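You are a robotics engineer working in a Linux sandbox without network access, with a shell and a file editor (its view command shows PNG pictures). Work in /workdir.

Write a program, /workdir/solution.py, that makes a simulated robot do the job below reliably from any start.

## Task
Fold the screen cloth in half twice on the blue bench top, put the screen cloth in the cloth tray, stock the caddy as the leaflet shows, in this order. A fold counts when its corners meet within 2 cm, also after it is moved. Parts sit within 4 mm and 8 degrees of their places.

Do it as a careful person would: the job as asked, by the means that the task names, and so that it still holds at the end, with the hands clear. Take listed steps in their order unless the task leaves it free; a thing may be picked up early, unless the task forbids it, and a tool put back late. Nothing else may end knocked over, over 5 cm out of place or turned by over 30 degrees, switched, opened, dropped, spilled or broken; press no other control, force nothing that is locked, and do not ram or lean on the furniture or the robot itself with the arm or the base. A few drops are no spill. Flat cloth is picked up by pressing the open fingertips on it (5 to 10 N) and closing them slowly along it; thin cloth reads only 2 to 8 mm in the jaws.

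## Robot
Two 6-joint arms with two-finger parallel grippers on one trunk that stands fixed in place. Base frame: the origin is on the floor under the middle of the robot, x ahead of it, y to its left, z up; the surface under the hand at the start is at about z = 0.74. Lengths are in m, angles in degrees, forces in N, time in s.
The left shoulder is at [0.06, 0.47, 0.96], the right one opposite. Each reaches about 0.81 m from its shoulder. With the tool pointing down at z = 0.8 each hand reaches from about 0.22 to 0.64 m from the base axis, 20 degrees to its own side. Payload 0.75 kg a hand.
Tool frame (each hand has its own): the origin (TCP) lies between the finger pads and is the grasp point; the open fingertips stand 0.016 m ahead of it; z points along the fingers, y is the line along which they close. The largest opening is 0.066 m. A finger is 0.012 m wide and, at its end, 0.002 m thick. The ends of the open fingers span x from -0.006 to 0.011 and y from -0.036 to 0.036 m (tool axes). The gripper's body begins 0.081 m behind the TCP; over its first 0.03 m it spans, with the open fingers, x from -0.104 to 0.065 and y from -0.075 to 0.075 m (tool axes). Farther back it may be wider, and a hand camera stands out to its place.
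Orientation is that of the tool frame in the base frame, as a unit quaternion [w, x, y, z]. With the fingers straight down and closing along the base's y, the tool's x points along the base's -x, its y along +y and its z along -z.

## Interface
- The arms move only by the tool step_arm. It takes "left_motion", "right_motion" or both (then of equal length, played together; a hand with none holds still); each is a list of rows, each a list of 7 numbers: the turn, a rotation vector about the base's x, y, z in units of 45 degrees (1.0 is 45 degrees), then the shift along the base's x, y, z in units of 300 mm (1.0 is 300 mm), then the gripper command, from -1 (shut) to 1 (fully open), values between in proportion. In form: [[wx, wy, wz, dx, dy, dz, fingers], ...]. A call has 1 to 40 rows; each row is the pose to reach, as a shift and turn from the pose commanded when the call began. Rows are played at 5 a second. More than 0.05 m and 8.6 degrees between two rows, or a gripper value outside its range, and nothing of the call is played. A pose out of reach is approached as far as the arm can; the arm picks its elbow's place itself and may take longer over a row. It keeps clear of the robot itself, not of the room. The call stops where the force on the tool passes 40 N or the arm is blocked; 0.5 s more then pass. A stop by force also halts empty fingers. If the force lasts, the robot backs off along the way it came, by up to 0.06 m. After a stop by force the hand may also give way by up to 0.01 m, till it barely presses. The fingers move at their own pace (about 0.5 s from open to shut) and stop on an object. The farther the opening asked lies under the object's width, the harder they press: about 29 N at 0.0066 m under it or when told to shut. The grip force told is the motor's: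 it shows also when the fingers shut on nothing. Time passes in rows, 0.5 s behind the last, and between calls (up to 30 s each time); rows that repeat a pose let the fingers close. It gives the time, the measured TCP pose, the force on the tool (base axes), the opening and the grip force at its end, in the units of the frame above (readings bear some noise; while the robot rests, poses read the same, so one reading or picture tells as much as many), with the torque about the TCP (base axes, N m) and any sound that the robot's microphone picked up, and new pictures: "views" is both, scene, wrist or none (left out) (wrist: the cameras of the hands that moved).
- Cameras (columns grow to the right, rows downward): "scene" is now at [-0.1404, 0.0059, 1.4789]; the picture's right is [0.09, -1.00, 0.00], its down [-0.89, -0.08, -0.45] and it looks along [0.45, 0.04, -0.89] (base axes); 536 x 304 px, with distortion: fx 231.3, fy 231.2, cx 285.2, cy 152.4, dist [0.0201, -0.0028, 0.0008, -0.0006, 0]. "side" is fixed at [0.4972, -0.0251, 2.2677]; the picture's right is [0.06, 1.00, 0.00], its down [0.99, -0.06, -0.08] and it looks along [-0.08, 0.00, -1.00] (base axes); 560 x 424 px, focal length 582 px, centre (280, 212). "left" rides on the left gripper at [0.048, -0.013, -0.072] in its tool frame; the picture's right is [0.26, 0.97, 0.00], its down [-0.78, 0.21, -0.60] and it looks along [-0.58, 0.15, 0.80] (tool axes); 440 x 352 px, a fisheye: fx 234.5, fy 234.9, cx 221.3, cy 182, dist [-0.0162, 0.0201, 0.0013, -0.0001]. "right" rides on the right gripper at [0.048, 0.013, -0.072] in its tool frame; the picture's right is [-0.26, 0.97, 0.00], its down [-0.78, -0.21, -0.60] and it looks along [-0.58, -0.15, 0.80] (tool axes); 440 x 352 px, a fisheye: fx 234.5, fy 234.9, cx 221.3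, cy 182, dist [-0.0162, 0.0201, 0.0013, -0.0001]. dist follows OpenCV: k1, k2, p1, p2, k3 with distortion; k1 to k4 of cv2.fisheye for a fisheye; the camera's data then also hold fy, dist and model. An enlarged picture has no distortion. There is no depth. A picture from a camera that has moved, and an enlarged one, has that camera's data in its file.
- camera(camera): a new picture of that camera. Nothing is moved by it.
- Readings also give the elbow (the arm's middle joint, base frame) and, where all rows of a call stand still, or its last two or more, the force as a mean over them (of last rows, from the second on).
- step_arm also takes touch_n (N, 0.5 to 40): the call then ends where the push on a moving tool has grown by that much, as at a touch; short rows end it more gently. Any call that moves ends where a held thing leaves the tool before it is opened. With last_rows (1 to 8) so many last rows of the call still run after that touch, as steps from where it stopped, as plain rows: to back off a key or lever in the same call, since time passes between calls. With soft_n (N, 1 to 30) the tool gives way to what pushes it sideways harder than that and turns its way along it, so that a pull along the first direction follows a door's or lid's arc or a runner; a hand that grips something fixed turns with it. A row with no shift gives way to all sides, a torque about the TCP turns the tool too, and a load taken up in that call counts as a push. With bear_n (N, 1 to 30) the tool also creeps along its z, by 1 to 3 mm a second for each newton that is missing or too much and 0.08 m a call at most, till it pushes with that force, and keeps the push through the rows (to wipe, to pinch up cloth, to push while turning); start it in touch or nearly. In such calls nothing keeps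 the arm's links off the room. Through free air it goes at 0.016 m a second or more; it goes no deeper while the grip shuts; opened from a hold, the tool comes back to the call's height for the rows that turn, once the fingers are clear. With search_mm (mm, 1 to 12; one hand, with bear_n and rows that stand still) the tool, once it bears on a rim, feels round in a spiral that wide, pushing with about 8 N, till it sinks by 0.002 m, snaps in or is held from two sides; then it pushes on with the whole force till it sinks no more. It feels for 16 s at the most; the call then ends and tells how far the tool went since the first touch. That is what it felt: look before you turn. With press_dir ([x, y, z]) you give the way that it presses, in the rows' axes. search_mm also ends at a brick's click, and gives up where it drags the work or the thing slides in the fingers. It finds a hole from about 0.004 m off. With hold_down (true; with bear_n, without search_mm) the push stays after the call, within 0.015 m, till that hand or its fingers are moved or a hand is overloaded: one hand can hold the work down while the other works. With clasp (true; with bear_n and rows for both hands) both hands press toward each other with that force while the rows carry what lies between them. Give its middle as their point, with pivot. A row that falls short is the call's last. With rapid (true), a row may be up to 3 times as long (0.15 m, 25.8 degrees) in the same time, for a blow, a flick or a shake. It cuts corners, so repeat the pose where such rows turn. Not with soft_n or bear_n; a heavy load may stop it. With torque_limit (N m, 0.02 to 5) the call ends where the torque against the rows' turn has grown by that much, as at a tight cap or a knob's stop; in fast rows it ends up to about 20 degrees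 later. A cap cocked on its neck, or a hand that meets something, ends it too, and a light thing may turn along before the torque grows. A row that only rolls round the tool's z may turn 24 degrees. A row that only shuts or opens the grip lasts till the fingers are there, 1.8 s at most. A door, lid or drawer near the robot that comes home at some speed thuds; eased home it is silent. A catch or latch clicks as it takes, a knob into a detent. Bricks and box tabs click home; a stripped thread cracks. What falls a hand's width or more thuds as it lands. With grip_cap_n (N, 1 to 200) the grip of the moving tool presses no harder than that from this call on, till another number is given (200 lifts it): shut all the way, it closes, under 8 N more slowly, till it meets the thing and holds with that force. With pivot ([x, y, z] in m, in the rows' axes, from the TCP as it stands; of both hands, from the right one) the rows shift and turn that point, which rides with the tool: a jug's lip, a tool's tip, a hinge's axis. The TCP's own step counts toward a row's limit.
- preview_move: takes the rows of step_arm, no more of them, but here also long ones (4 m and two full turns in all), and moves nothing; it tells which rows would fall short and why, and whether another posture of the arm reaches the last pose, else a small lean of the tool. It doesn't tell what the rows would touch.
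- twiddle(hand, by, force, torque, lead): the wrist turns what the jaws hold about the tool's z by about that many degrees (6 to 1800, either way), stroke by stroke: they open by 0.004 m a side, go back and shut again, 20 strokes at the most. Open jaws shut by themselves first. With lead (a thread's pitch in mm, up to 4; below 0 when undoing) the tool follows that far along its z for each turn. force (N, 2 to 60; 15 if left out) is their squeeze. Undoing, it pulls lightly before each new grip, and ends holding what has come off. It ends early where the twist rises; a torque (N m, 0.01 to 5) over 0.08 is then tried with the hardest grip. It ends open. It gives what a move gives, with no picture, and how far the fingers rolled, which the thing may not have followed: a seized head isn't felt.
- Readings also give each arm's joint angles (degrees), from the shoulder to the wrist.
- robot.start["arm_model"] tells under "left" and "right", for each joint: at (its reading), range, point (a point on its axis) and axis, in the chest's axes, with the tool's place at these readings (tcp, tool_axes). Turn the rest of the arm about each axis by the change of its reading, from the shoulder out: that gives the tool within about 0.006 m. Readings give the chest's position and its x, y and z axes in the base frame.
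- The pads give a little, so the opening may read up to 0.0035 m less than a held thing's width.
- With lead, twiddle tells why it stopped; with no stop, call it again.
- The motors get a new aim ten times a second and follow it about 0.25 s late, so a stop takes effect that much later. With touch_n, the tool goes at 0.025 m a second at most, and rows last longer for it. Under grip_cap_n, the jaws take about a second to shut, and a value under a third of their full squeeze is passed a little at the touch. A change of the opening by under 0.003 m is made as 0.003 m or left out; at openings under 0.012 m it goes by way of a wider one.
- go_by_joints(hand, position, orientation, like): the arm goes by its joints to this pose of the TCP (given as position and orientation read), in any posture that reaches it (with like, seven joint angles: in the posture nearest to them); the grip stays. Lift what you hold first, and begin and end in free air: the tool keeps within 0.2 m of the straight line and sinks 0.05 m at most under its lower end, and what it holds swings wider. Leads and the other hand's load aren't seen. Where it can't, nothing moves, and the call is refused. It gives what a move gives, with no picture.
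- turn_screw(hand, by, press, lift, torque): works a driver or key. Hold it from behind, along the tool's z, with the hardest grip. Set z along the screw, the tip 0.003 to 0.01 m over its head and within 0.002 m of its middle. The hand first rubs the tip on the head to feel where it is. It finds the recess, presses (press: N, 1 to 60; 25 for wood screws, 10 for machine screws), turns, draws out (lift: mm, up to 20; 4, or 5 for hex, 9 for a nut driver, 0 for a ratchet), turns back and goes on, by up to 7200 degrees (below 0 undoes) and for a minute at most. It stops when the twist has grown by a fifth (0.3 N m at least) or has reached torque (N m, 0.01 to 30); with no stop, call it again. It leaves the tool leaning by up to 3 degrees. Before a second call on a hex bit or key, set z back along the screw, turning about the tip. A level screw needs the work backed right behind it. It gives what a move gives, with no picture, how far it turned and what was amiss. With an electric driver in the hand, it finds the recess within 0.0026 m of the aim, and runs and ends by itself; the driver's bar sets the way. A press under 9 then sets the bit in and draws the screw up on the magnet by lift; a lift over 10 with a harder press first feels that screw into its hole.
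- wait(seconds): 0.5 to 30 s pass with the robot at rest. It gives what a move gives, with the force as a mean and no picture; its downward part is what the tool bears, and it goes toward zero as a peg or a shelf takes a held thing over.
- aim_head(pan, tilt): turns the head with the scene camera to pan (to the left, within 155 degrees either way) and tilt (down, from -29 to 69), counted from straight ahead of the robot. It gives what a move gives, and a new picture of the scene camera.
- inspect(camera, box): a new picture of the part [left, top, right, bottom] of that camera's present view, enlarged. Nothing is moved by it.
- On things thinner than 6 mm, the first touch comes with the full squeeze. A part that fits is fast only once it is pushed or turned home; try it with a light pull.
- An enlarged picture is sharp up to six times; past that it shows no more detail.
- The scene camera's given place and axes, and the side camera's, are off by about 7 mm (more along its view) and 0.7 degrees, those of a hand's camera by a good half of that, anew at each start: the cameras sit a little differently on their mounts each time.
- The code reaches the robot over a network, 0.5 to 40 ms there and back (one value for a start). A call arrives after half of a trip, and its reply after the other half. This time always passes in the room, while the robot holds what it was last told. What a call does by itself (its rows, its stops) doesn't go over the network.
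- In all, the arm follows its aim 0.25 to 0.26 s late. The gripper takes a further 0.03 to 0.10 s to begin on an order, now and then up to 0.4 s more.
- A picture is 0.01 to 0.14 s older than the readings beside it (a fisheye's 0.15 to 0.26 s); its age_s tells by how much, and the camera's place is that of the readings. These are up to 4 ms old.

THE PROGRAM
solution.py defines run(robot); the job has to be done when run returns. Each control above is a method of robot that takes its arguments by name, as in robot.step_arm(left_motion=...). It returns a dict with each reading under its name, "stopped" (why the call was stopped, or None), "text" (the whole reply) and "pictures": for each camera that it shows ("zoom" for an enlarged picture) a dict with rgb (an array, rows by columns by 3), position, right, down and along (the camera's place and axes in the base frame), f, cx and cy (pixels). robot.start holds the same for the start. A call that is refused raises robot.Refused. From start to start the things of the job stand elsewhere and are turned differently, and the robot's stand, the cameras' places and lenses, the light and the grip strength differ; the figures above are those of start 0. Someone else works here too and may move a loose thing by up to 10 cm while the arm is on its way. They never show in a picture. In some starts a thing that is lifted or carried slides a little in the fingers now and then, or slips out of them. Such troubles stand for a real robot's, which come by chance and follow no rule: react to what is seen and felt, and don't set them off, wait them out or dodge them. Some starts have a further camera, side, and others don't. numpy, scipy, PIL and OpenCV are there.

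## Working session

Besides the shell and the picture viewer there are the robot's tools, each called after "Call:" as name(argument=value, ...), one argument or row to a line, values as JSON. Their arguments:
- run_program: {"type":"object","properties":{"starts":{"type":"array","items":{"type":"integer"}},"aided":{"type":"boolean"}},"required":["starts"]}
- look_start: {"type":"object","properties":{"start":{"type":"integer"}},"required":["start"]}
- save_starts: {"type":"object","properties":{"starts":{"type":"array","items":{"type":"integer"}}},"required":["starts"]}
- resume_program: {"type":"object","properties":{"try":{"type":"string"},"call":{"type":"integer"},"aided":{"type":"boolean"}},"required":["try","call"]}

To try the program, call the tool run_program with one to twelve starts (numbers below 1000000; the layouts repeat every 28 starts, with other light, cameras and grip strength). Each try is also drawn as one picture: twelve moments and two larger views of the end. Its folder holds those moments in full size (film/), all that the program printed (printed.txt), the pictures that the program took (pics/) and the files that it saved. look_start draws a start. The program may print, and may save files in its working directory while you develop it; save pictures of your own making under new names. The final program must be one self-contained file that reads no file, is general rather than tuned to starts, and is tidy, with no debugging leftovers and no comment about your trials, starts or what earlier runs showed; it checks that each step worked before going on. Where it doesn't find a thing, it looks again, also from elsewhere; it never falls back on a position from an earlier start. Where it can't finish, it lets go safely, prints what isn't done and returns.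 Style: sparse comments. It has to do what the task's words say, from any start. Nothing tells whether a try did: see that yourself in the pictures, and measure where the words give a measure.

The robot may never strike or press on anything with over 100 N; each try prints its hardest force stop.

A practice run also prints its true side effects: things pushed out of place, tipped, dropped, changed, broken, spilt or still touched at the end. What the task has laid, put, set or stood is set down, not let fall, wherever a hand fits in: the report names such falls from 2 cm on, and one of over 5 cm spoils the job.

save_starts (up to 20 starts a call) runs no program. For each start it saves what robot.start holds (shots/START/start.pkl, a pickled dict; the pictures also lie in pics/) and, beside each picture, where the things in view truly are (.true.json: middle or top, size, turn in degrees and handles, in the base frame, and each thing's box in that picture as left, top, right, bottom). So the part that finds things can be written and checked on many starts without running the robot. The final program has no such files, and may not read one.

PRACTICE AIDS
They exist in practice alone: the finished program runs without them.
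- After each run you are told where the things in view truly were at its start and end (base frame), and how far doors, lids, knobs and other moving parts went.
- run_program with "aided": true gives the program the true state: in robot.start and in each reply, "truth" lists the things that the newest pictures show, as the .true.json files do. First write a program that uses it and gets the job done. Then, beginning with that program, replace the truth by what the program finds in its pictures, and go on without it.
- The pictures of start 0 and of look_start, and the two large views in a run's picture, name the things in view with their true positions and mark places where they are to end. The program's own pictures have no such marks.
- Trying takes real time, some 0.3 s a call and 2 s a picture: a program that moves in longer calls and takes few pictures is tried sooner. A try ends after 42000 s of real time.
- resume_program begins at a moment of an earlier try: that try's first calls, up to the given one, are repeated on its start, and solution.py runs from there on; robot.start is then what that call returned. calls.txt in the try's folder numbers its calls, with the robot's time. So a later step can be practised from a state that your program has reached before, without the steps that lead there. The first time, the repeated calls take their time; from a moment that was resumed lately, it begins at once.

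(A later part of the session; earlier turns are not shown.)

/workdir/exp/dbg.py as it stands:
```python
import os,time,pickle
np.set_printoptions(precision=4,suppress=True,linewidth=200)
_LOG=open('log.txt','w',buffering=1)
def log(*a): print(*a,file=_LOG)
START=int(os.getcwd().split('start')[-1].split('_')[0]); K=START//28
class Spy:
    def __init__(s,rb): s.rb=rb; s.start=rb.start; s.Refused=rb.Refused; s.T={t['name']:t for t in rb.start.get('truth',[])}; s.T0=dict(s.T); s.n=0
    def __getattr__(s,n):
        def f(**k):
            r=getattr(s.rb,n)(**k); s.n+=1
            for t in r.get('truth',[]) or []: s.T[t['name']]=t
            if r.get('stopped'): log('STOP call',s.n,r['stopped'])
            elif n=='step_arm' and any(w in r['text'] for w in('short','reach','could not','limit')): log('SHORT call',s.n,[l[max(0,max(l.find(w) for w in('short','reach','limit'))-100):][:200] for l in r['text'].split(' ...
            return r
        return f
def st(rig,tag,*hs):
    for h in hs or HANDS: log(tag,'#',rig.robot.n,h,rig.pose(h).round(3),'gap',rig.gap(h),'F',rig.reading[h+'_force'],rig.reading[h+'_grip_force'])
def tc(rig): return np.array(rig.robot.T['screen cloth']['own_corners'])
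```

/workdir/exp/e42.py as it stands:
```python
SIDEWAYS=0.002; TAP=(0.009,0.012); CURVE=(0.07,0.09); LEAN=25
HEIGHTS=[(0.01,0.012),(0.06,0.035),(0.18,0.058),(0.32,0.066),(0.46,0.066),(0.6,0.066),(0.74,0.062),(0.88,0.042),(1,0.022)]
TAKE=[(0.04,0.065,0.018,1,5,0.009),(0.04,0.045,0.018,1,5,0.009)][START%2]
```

View /tmp/m.png

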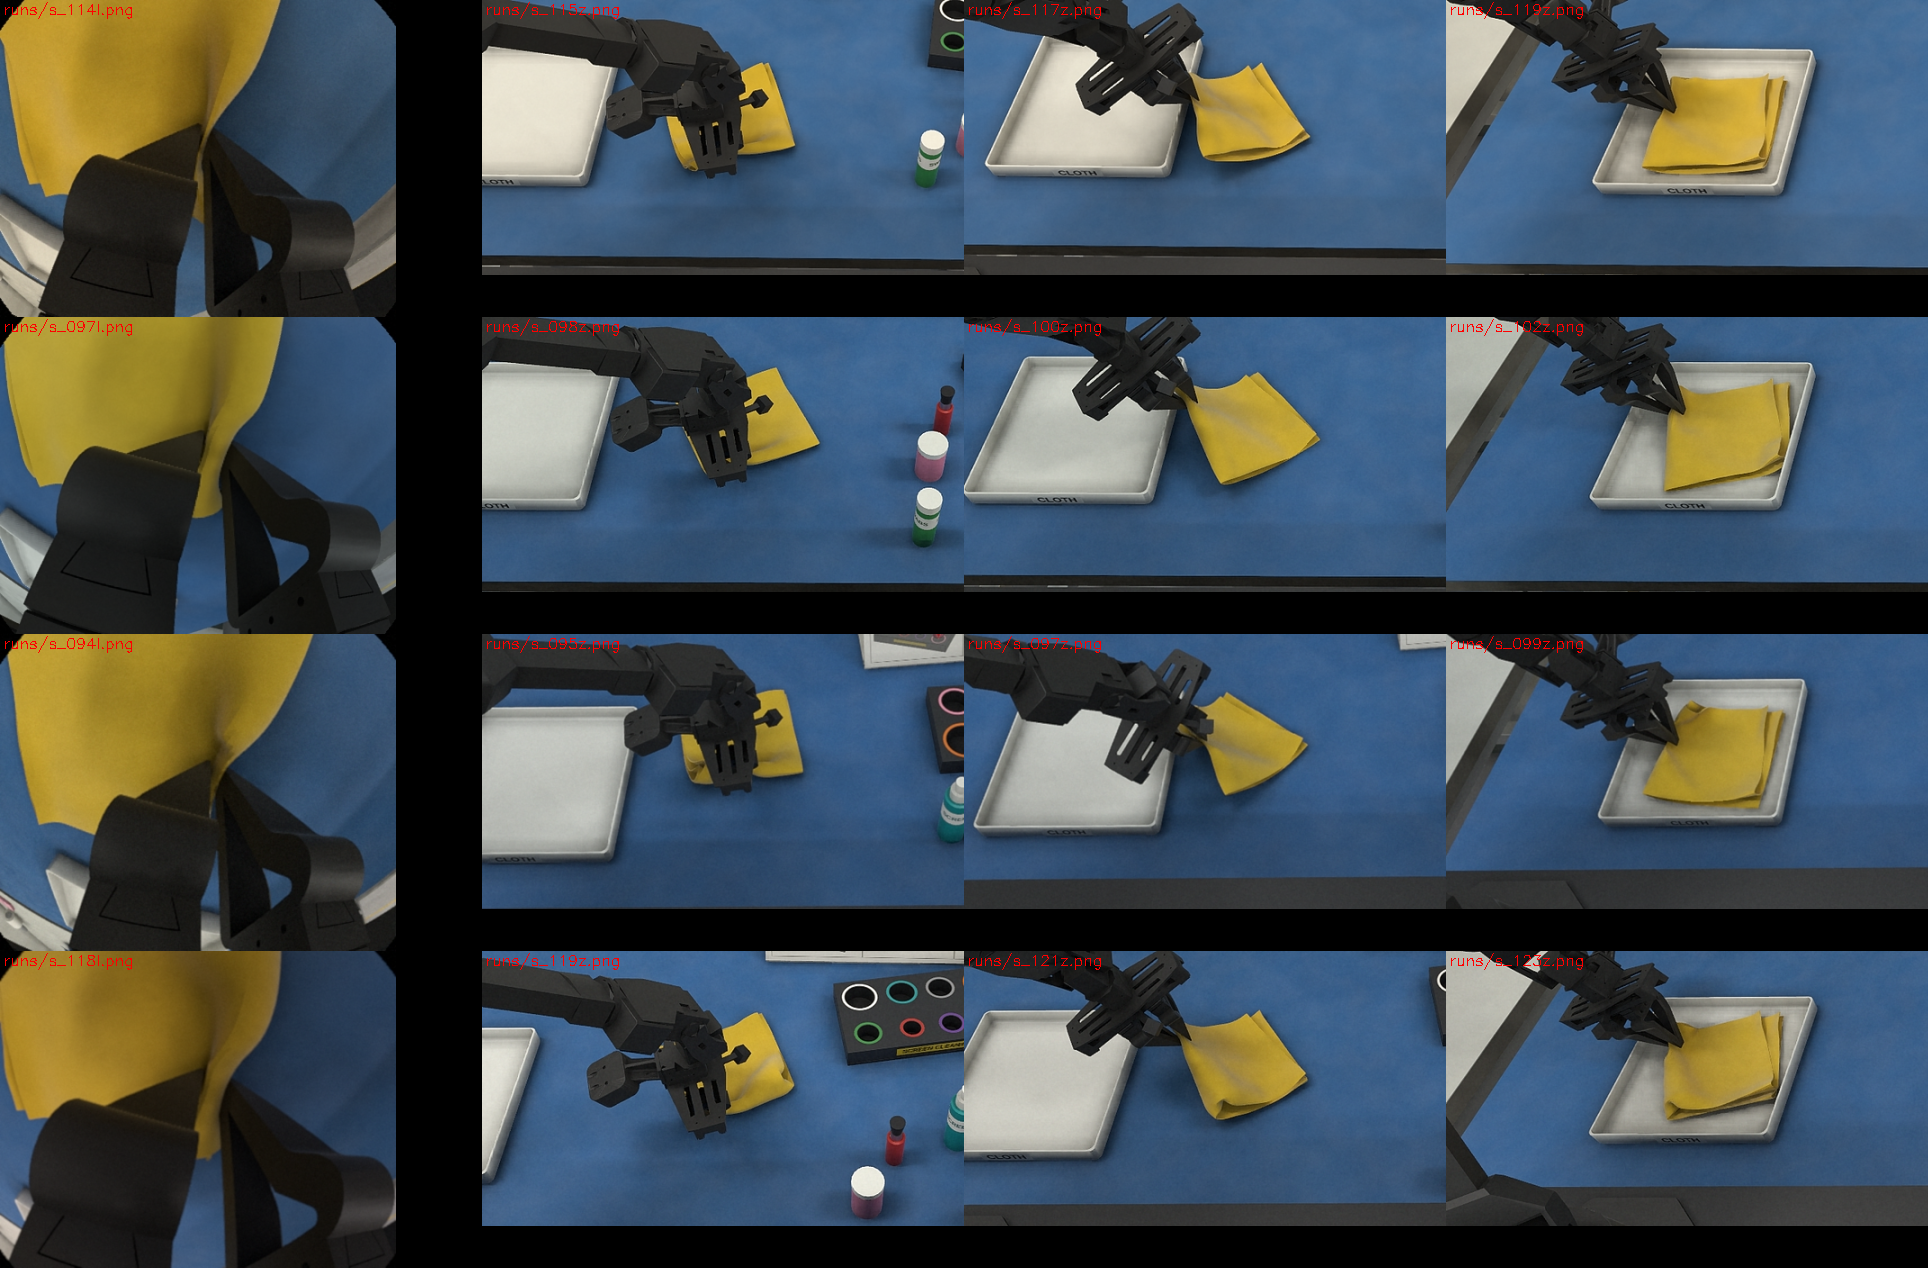

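```bash
cd /workdir && wc -l src/*.py exp/h1.py exp/dbg.py exp/e42.py
```

```text
  170 src/a_base.py
  290 src/b_rig.py
   53 src/c_room.py
  120 src/c_see.py
  244 src/c_things.py
  157 src/d_bench.py
  208 src/e_parts.py
  319 src/f_cloth.py
   48 src/g_run.py
   65 exp/h1.py
   19 exp/dbg.py
    3 exp/e42.py
 1696 total
```

```bash
cd /workdir && cat src/a_base.py src/b_rig.py
```

```text
"""Fold the screen cloth twice, lay it in its tray and stock the cleaning caddy."""
import cv2
import numpy as np
from scipy.ndimage import gaussian_filter1d
from scipy.optimize import least_squares
from scipy.spatial import cKDTree
from scipy.spatial.transform import Rotation

HANDS = ("left", "right")
BENCH = 0.74
CLOTH_Z = BENCH + 0.001
CLOTH_SIDE = 0.30
TIP = 0.016
PAD_X = 0.003
FULL_GAP = 0.066
STIFFNESS = 1300
UP = np.array([0.0, 0.0, 1.0])


class Failed(Exception):
    pass


def norm(v):
    return np.linalg.norm(v, axis=-1)


def unit(v):
    v = np.asarray(v, float)
    return v / (norm(v)[..., None] + 1e-12)


def left_of(v):
    return np.stack([-v[..., 1], v[..., 0]], -1)


def cross2(a, b):
    return a[..., 0] * b[..., 1] - a[..., 1] * b[..., 0]


def bearing(v):
    return np.degrees(np.arctan2(v[..., 1], v[..., 0]))


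def toward(degrees):
    return np.stack([np.cos(np.radians(degrees)), np.sin(np.radians(degrees))], -1)


def wrap(degrees):
    return (degrees + 180) % 360 - 180


def at(xy, z):
    xy = np.asarray(xy, float)[..., :2]
    return np.concatenate([xy, np.broadcast_to(z, xy.shape[:-1])[..., None]], -1)


def turn(v):
    return cv2.Rodrigues(np.asarray(v, float))[0]


def turn_of(R):
    return Rotation.from_matrix(R).as_rotvec()


def axes(pose):
    """A pose is x, y, z, heading of the tool's -x, tilt of the fingers toward it, roll."""
    h, t, r = np.radians(pose[3:6])
    return turn([0, 0, h]) @ turn([0, -t, 0]) @ turn([r, 0, 0]) @ np.diag([-1.0, 1.0, -1.0])


def pose_of(p, R):
    h, t, r = Rotation.from_matrix(R @ np.diag([-1.0, 1.0, -1.0])).as_euler("ZYX", degrees=True)
    return np.array([*p, h, -t, r])


def raised(pose, by):
    return np.asarray(pose, float) + [0, 0, by, 0, 0, 0]


def rigid_fit(a, b):
    """Angle in degrees and shift that lay the plane points a on b."""
    a0, b0 = a - a.mean(0), b - b.mean(0)
    angle = np.degrees(np.arctan2(cross2(a0, b0).sum(), (a0 * b0).sum()))
    return angle, b.mean(0) - spun(a.mean(0), angle)


def spun(xy, degrees):
    xy, way = np.asarray(xy), toward(degrees)
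    return xy[..., :1] * way + xy[..., 1:] * left_of(way)


class View:
    """A picture with its lens; p and R are the camera's calibrated place and axes."""

    def __init__(self, picture, owner):
        self.owner = owner
        self.rgb = np.asarray(picture["rgb"], np.float32)
        self.f = np.array([picture["f"], picture.get("fy", picture["f"])])
        self.centre = np.array([picture["cx"], picture["cy"]])
        self.lens, self.dist = picture.get("model"), picture.get("dist")
        R = Rotation.from_matrix(np.array([picture[k] for k in ("right", "down", "along")]).T).as_matrix()
        self.given = self.p, self.R = np.array(picture["position"], float), R
        self.size = np.array(self.rgb.shape[1::-1])
        self.likeness = {}

    def bend(self, d):
        x, y, z = d[..., 0], d[..., 1], d[..., 2]
        if self.lens == "fisheye":
            r = np.hypot(x, y) + 1e-12
            t = np.arctan2(r, z)
            return d[..., :2] * (t * np.polyval([*self.dist[::-1], 1], t * t) / r)[..., None]
        z = np.maximum(z, 1e-3)
        a, b = x / z, y / z
        if self.dist is None:
            return np.stack([a, b], -1)
        k1, k2, p1, p2, k3 = self.dist
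        r2 = np.minimum(a * a + b * b, 4)
        m = 1 + r2 * (k1 + r2 * (k2 + r2 * k3))
        return np.stack([a * m + 2 * p1 * a * b + p2 * (r2 + 2 * a * a),
                         b * m + 2 * p2 * a * b + p1 * (r2 + 2 * b * b)], -1)

    def pixel(self, points):
        return self.centre + self.f * self.bend((np.asarray(points) - self.p) @ self.R)

    def rays(self, pixels):
        want = (np.asarray(pixels, float) - self.centre) / self.f
        guess = want.copy()
        for _ in range(8):
            if self.lens == "fisheye":
                t = norm(guess)[..., None] + 1e-12
                d = np.concatenate([guess / t * np.sin(t), np.cos(t)], -1)
            else:
                d = at(guess, 1.0)
            guess += want - self.bend(d)
        return unit(d)

    def ground(self, pixels, z):
        return meet_level(self.p, self.R, self.rays(pixels), z)

    def shows(self, pixels, margin=2):
        return ((pixels >= margin) & (pixels < self.size - 1 - margin)).all(-1)


def meet_level(p, R, rays, z):
    d = rays @ R.T
    return p[:2] + d[..., :2] * ((z - p[2]) / np.minimum(d[..., 2], -1e-3))[..., None]


def sample(image, pixels, outside=0.0):
    flat = np.asarray(pixels, np.float32).reshape(-1, 2)
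    n = len(flat)
    grid = np.concatenate([flat, np.zeros((1024 - n % 1024, 2), np.float32)]).reshape(-1, 1024, 2)
    out = cv2.remap(image, grid, None, cv2.INTER_LINEAR, borderValue=(outside,) * 4)
    return out.reshape((-1,) + image.shape[2:])[:n].reshape(pixels.shape[:-1] + image.shape[2:])


def blur(image, sigma):
    return cv2.GaussianBlur(np.asarray(image, np.float32), (0, 0), sigma)


def disc(radius):
    return cv2.getStructuringElement(cv2.MORPH_ELLIPSE, (2 * radius + 1,) * 2)


def grown(mask, radius):
    change = cv2.dilate if radius > 0 else cv2.erode
    return change(mask.astype(np.uint8), disc(abs(radius))) > 0


class Arm:
    JOINTS = [0, 1, 3, 4, 5, 6]
    REACH = 0.592
    SAG = np.radians([0, -3.0, -1.27, -2.0, -0.95, 0])
    STICK = np.radians([[0.18, 0.33, 0.21, 0.16, 0.23, 0.21], [0, 1.82, 0.84, 0, 0, 0]])

    def __init__(self, start, hand):
        model, chest = start["arm_model"][hand], np.array(start["chest position"])
        self.home = np.radians(model["at"])[self.JOINTS]
        self.range = np.radians(model["range"])[self.JOINTS] + [0.025, -0.025]
        self.points = np.array(model["point"])[self.JOINTS] + chest
        self.dirs = unit(np.array(model["axis"])[self.JOINTS])
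        self.tcp = np.array(model["tcp"]) + chest
        self.tool = Rotation.from_matrix(np.array(model["tool_axes"]).T).as_matrix()
        self.shoulder = self.points[1]
        self.hand_length = norm(self.tcp - self.points[4])
        self.aim, self.doubt = None, 0.0
        self.order = float(np.clip(start[hand + "_finger_gap"], 0, FULL_GAP))

    def chain(self, q):
        R, t, points, dirs = np.eye(3), np.zeros(3), [], []
        for point, axis, angle in zip(self.points, self.dirs, q - self.home):
            points.append(R @ point + t)
            dirs.append(R @ axis)
            Q = turn(dirs[-1] * angle)
            R, t = Q @ R, Q @ (t - points[-1]) + points[-1]
        return R @ self.tcp + t, R @ self.tool, np.array(points), np.array(dirs)

    def forward(self, q):
        return self.chain(q)[:2]

    def inverse(self, p, R, q, reach=REACH + 0.012):
        wrist = p - R[:, 2] * self.hand_length - self.shoulder
        p = p - unit(wrist) * max(0.0, norm(wrist) - reach)
        for _ in range(40):
            here, now, points, dirs = self.chain(q)
            miss = np.r_[p - here, turn_of(R @ now.T)]
            if np.abs(miss).max() < 2e-5:
                break
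            J = np.c_[np.cross(dirs, here - points), dirs].T
            step = np.linalg.solve(J.T @ J + 1e-6 * np.eye(6), J.T @ miss)
            q = q + step / max(1.0, np.abs(step).max() / 0.3)
        return q

    def band(self, q):
        """A joint rests while its aim leads it by its sag, give or take its friction; both grow with the lever."""
        tcp, _, points, dirs = self.chain(q)
        lever = (np.cross(UP, np.array([tcp, points[4], points[4], tcp, tcp, tcp]) - points) * dirs).sum(1)
        return self.SAG * lever, self.STICK[0] + self.STICK[1] * np.abs(lever)

    def aimed(self, q):
        return self.inverse(*self.aim, q)

    def guess_aim(self, q, sagged):
        self.aim, self.doubt = self.forward(q + sagged * self.band(q)[0]), 4.0

    def learn_aim(self, q, expected):
        """Corrects the reckoned aim by how far the joints are from where they should have come to rest."""
        limit = np.radians(0.4 + self.doubt)
        gain = self.doubt / (self.doubt + 1)
        self.aim = self.forward(self.aimed(q) + gain * np.clip(q - expected, -limit, limit))
        self.doubt = gain + 0.03

    def stretch(self, pose):
        return norm(pose[:3] - axes(pose)[:, 2] * self.hand_length - self.shoulder)

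    def outward(self, xy):
        return bearing(np.asarray(xy)[..., :2] - self.shoulder[:2])

    def unwound(self, pose):
        """The same pose, its heading counted the way that the wrist can roll to it."""
        pose = np.array(pose, float)
        out = self.outward(pose)
        pose[3] = out + wrap(pose[3] - out)
        return pose


class Calibration:
    """Errors of the scene camera, the joints and the hand cameras, fitted to all that was seen."""
    SPAN = {"scene": slice(0, 6), "left": slice(6, 21), "right": slice(21, 36)}
    HAND_SPREAD = np.r_[[0.005] * 3, np.radians([0.4] * 3 + [1.5, 1, 1, 3, 3, 2]), [0.008] * 3]
    SPREAD = np.r_[[0.009] * 3, np.radians([0.7] * 3), HAND_SPREAD, HAND_SPREAD]

    def __init__(self, arms):
        self.arms, self.x, self.terms = arms, np.zeros(36), []

    def joint_error(self, hand, x=None):
        x = (self.x if x is None else x)[self.SPAN[hand]]
        arm = self.arms[hand]
        return x[6:12], x[12:] + arm.tcp - arm.forward(arm.home + x[6:12])[0]

    def carried(self, hand, q, p, R, x=None):
        """Where something truly is that the readings at joints q put at p, R."""
        offset, shift = self.joint_error(hand, x)
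        (a, A), (b, B) = self.arms[hand].forward(q), self.arms[hand].forward(q + offset)
        return B @ A.T @ (p - a) + b + shift, B @ A.T @ R

    def mounted(self, view, x):
        (p, R), error = view.given, x[self.SPAN[view.owner]]
        return p + R @ error[:3], R @ turn(error[3:6])

    def camera(self, view, x):
        p, R = self.mounted(view, x)
        return (p, R) if view.owner == "scene" else self.carried(view.owner, view.q, p, R, x)

    def place(self, view):
        view.p, view.R = self.camera(view, self.x)
        if view.owner != "scene":
            view.tool = self.carried(view.owner, view.q, *view.read_tool)
        return view

    def add_tips(self, view, tips, pixels):
        p, R = view.read_tool
        points, rays = p + tips @ R.T, view.rays(pixels)

        def miss(x):
            c, C = self.mounted(view, x)
            return np.cross(unit((points - c) @ C), rays)[:, :2].ravel() / 0.004
        self.terms.append(((view.owner,), miss))

    def add_shared(self, view, pixels, scene, scene_pixels, z, spread, across=None):
        """Points on a level that both views show; with across, only that direction is known."""
        rays, scene_rays = view.rays(pixels), scene.rays(scene_pixels)

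        def miss(x):
            d = meet_level(*self.camera(view, x), rays, z) - meet_level(*self.camera(scene, x), scene_rays, z)
            return (d.ravel() if across is None else (d * across).sum(1)) / spread
        self.terms.append(((view.owner, "scene"), miss))

    def add_pattern(self, view, pixels, pattern, z, spread):
        rays = view.rays(pixels)

        def miss(x):
            seen = meet_level(*self.camera(view, x), rays, z)
            angle, shift = rigid_fit(pattern, seen)
            return (spun(pattern, angle) + shift - seen).ravel() / spread
        self.terms.append(((view.owner,), miss))

    def add_touch(self, hand, q, tip, z):
        self.terms.append(((hand,), lambda x: (self.carried(hand, q, tip, np.eye(3), x)[0][2:] - z) / 0.0015))

    def solve(self, rounds=4):
        for _ in range(rounds):
            H, g = np.eye(36), self.x / self.SPREAD
            for owners, miss in self.terms:
                r = miss(self.x)
                J = np.zeros((len(r), 36))
                for i in np.concatenate([np.arange(36)[self.SPAN[o]] for o in owners]):
                    x = self.x.copy()
                    x[i] += 1e-3 * self.SPREAD[i]
                    J[:, i] = (miss(x) - r) / 1e-3
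                w = 1 / (1 + (r / 1.5) ** 2)
                H, g = H + J.T @ (J * w[:, None]), g + J.T @ (r * w)
            self.x = self.x - np.linalg.solve(H, g) * self.SPREAD


class Rig:
    """The robot in calibrated poses, with the sag and friction of its joints made up for."""

    def __init__(self, robot):
        self.robot, self.reading = robot, dict(robot.start)
        self.arms = {hand: Arm(robot.start, hand) for hand in HANDS}
        self.calibration = Calibration(self.arms)
        self.whole, self.head = View(robot.start["pictures"]["scene"], "scene"), None
        for hand, arm in self.arms.items():
            arm.guess_aim(self.joints(hand), 0.8)

    def take(self, reply):
        self.reading.update(reply)
        return reply

    def read_tool(self, hand):
        w, x, y, z = self.reading[hand + "_orientation"]
        return np.array(self.reading[hand + "_position"]), Rotation.from_quat([x, y, z, w]).as_matrix()

    def joints(self, hand):
        rough = np.radians(self.reading[hand + "_joint angles"])[Arm.JOINTS]
        return self.arms[hand].inverse(*self.read_tool(hand), rough)

    def pose(self, hand):
        true = self.calibration.carried(hand, self.joints(hand), *self.read_tool(hand))
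        return self.arms[hand].unwound(pose_of(*true))

    def gap(self, hand):
        return self.reading[hand + "_finger_gap"]

    def aim_head(self, pan, tilt):
        if self.head != (pan, tilt):
            self.head = pan, tilt
            self.whole = View(self.take(self.robot.aim_head(pan=pan, tilt=tilt))["pictures"]["scene"], "scene")

    def scene(self):
        self.whole = View(self.robot.camera(camera="scene")["pictures"]["scene"], "scene")
        return self.calibration.place(self.whole)

    def zoom(self, points):
        """An enlarged scene picture that holds these points."""
        pixels = self.calibration.place(self.whole).pixel(np.reshape(points, (-1, 3)))
        size = self.whole.size
        half = size / 2 * np.clip(((np.ptp(pixels, axis=0) + 6) / size).max(), 1 / 6, 1)
        middle = np.clip((pixels.min(0) + pixels.max(0)) / 2, half, size - half)
        box = [int(v) for v in np.r_[middle - half, middle + half]]
        return self.calibration.place(View(self.robot.inspect(camera="scene", box=box)["pictures"]["zoom"], "scene"))

    def wrist(self, hand, box=None):
        if box is None:
            view = View(self.robot.camera(camera=hand)["pictures"][hand], hand)
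        else:
            view = View(self.robot.inspect(camera=hand, box=[int(v) for v in box])["pictures"]["zoom"], hand)
        view.q, view.read_tool, view.gap = self.joints(hand), self.read_tool(hand), self.gap(hand)
        return self.calibration.place(view)

    def send(self, steps, **options):
        """Plays rows of turn (radians), shift and opening, keeping track of the aims; False if they were cut short."""
        motions = {hand + "_motion": np.c_[rows[:, :3] / (np.pi / 4), rows[:, 3:6] / 0.3,
                                           np.clip(2 * rows[:, 6] / FULL_GAP - 1, -1, 1)].tolist() for hand, rows in steps.items()}
        reply = self.take(self.robot.step_arm(**motions, **options))
        short = "approached as far as" in reply["text"]
        for hand, arm in self.arms.items():
            if hand in steps:
                last = steps[hand][-1]
                arm.aim, arm.order = (arm.aim[0] + last[3:6], turn(last[:3]) @ arm.aim[1]), last[6]
            if reply["stopped"] or short and hand in steps:
                arm.guess_aim(self.joints(hand), 0 if reply["stopped"] else 1)
        return not (reply["stopped"] or short)

    def move(self, paths, gaps=None, pace=0.03, rest=1, **options):
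        """Leads each hand through its poses, all in step; False if the way was cut short."""
        paths = {h: np.array([self.pose(h)] + [self.arms[h].unwound(p) for p in np.reshape(path, (-1, 6))])
                 for h, path in paths.items()}
        spans = np.max([[norm(np.diff(p[:, :3], axis=0)), norm(np.diff(p[:, 3:], axis=0)) * 0.005] for p in paths.values()], axis=0)
        counts = (np.maximum(spans[0] / pace, spans[1] / 0.0275)).astype(int) + 1
        marks = np.concatenate([k + np.linspace(0, 1, n + 1)[1:] for k, n in enumerate(counts)])
        ease = [0.45, 0.13] if spans[:, -1].max() / counts[-1] > 0.009 else []
        marks = np.r_[marks[:-1], marks[-1] - np.array(ease + [0] * (rest + 1)) / counts[-1]]
        for hand, gap in (gaps or {}).items():
            self.arms[hand].order = gap
        for part in np.array_split(marks, (len(marks) + 39) // 40):
            steps, expected = {}, {}
            for hand, path in paths.items():
                poses = np.array([np.interp(part, np.arange(len(path)), column) for column in path.T]).T
                steps[hand], expected[hand] = self.rows(hand, poses)
            if not self.send(steps, **options):
                return False
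        for hand, q in expected.items():
            self.arms[hand].learn_aim(self.joints(hand), q)
        return True

    def rows(self, hand, poses):
        """Rows that bring the hand to these poses, and the joint angles that they should end in."""
        arm, q, rows = self.arms[hand], self.joints(hand), []
        offset, shift = self.calibration.joint_error(hand)
        sag, friction = arm.band(q)
        lead, expected, step = arm.aimed(q) - q - sag, q, np.zeros(6)
        for pose in poses:
            q_next = np.clip(arm.inverse(pose[:3] - shift, axes(pose), q + offset, Arm.REACH + 0.003) - offset, *arm.range.T)
            sag, friction = arm.band(q_next)
            lead, q = np.clip(lead + 30 * (q_next - q), -friction, friction), q_next
            expected = np.clip(expected, q + lead - friction, q + lead + friction)
            p, R = arm.forward(q + sag + lead)
            change = np.r_[turn_of(R @ arm.aim[1].T @ turn(step[:3]).T), p - arm.aim[0] - step[3:]]
            change /= max(1.0, norm(change[:3]) / np.radians(8.4), norm(change[3:]) / 0.049)
            step = np.r_[turn_of(turn(change[:3]) @ turn(step[:3])), step[3:] + change[3:]]
            rows.append([*step, arm.order])
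        return np.array(rows), expected

    def push(self, steps, **options):
        """Plain rows of turn (degrees), shift and opening, which keep whatever the hand bears on."""
        return self.send({hand: np.reshape(rows, (-1, 7)) * np.r_[[np.pi / 180] * 3, [1] * 4] for hand, rows in steps.items()}, **options)

    def press(self, goals, force):
        """Lowers hands that are on their way down till they bear on what lies under them; True if all do."""
        free = {hand: np.clip(self.reading[hand + "_force"][2], 2, 7) for hand in goals}
        for _ in range(12):
            steps = {}
            for hand, goal in goals.items():
                pose, load = self.pose(hand), self.reading[hand + "_force"][2] - free[hand]
                if load < force - 1.5:
                    fall = max(0, pose[2] - goal[2]) * (load < 2) + (force - load) / STIFFNESS * 0.8
                    level = np.degrees(turn_of(axes(goal) @ axes(pose).T)) * [0.5, 0.5, 0]
                    steps[hand] = [*np.clip(level, -0.5, 0.5), 0, 0, -min(fall, 0.006), self.arms[hand].order]
            if not steps or not self.push(steps):
                return not steps
        return False

    def grip(self, gaps, rows=1, rest=0, **options):
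        steps = {hand: np.r_[np.linspace(self.arms[hand].order, gap, rows + 1)[1:], [gap] * rest] for hand, gap in gaps.items()}
        return self.send({hand: np.c_[np.zeros((len(step), 6)), step] for hand, step in steps.items()}, **options)
```

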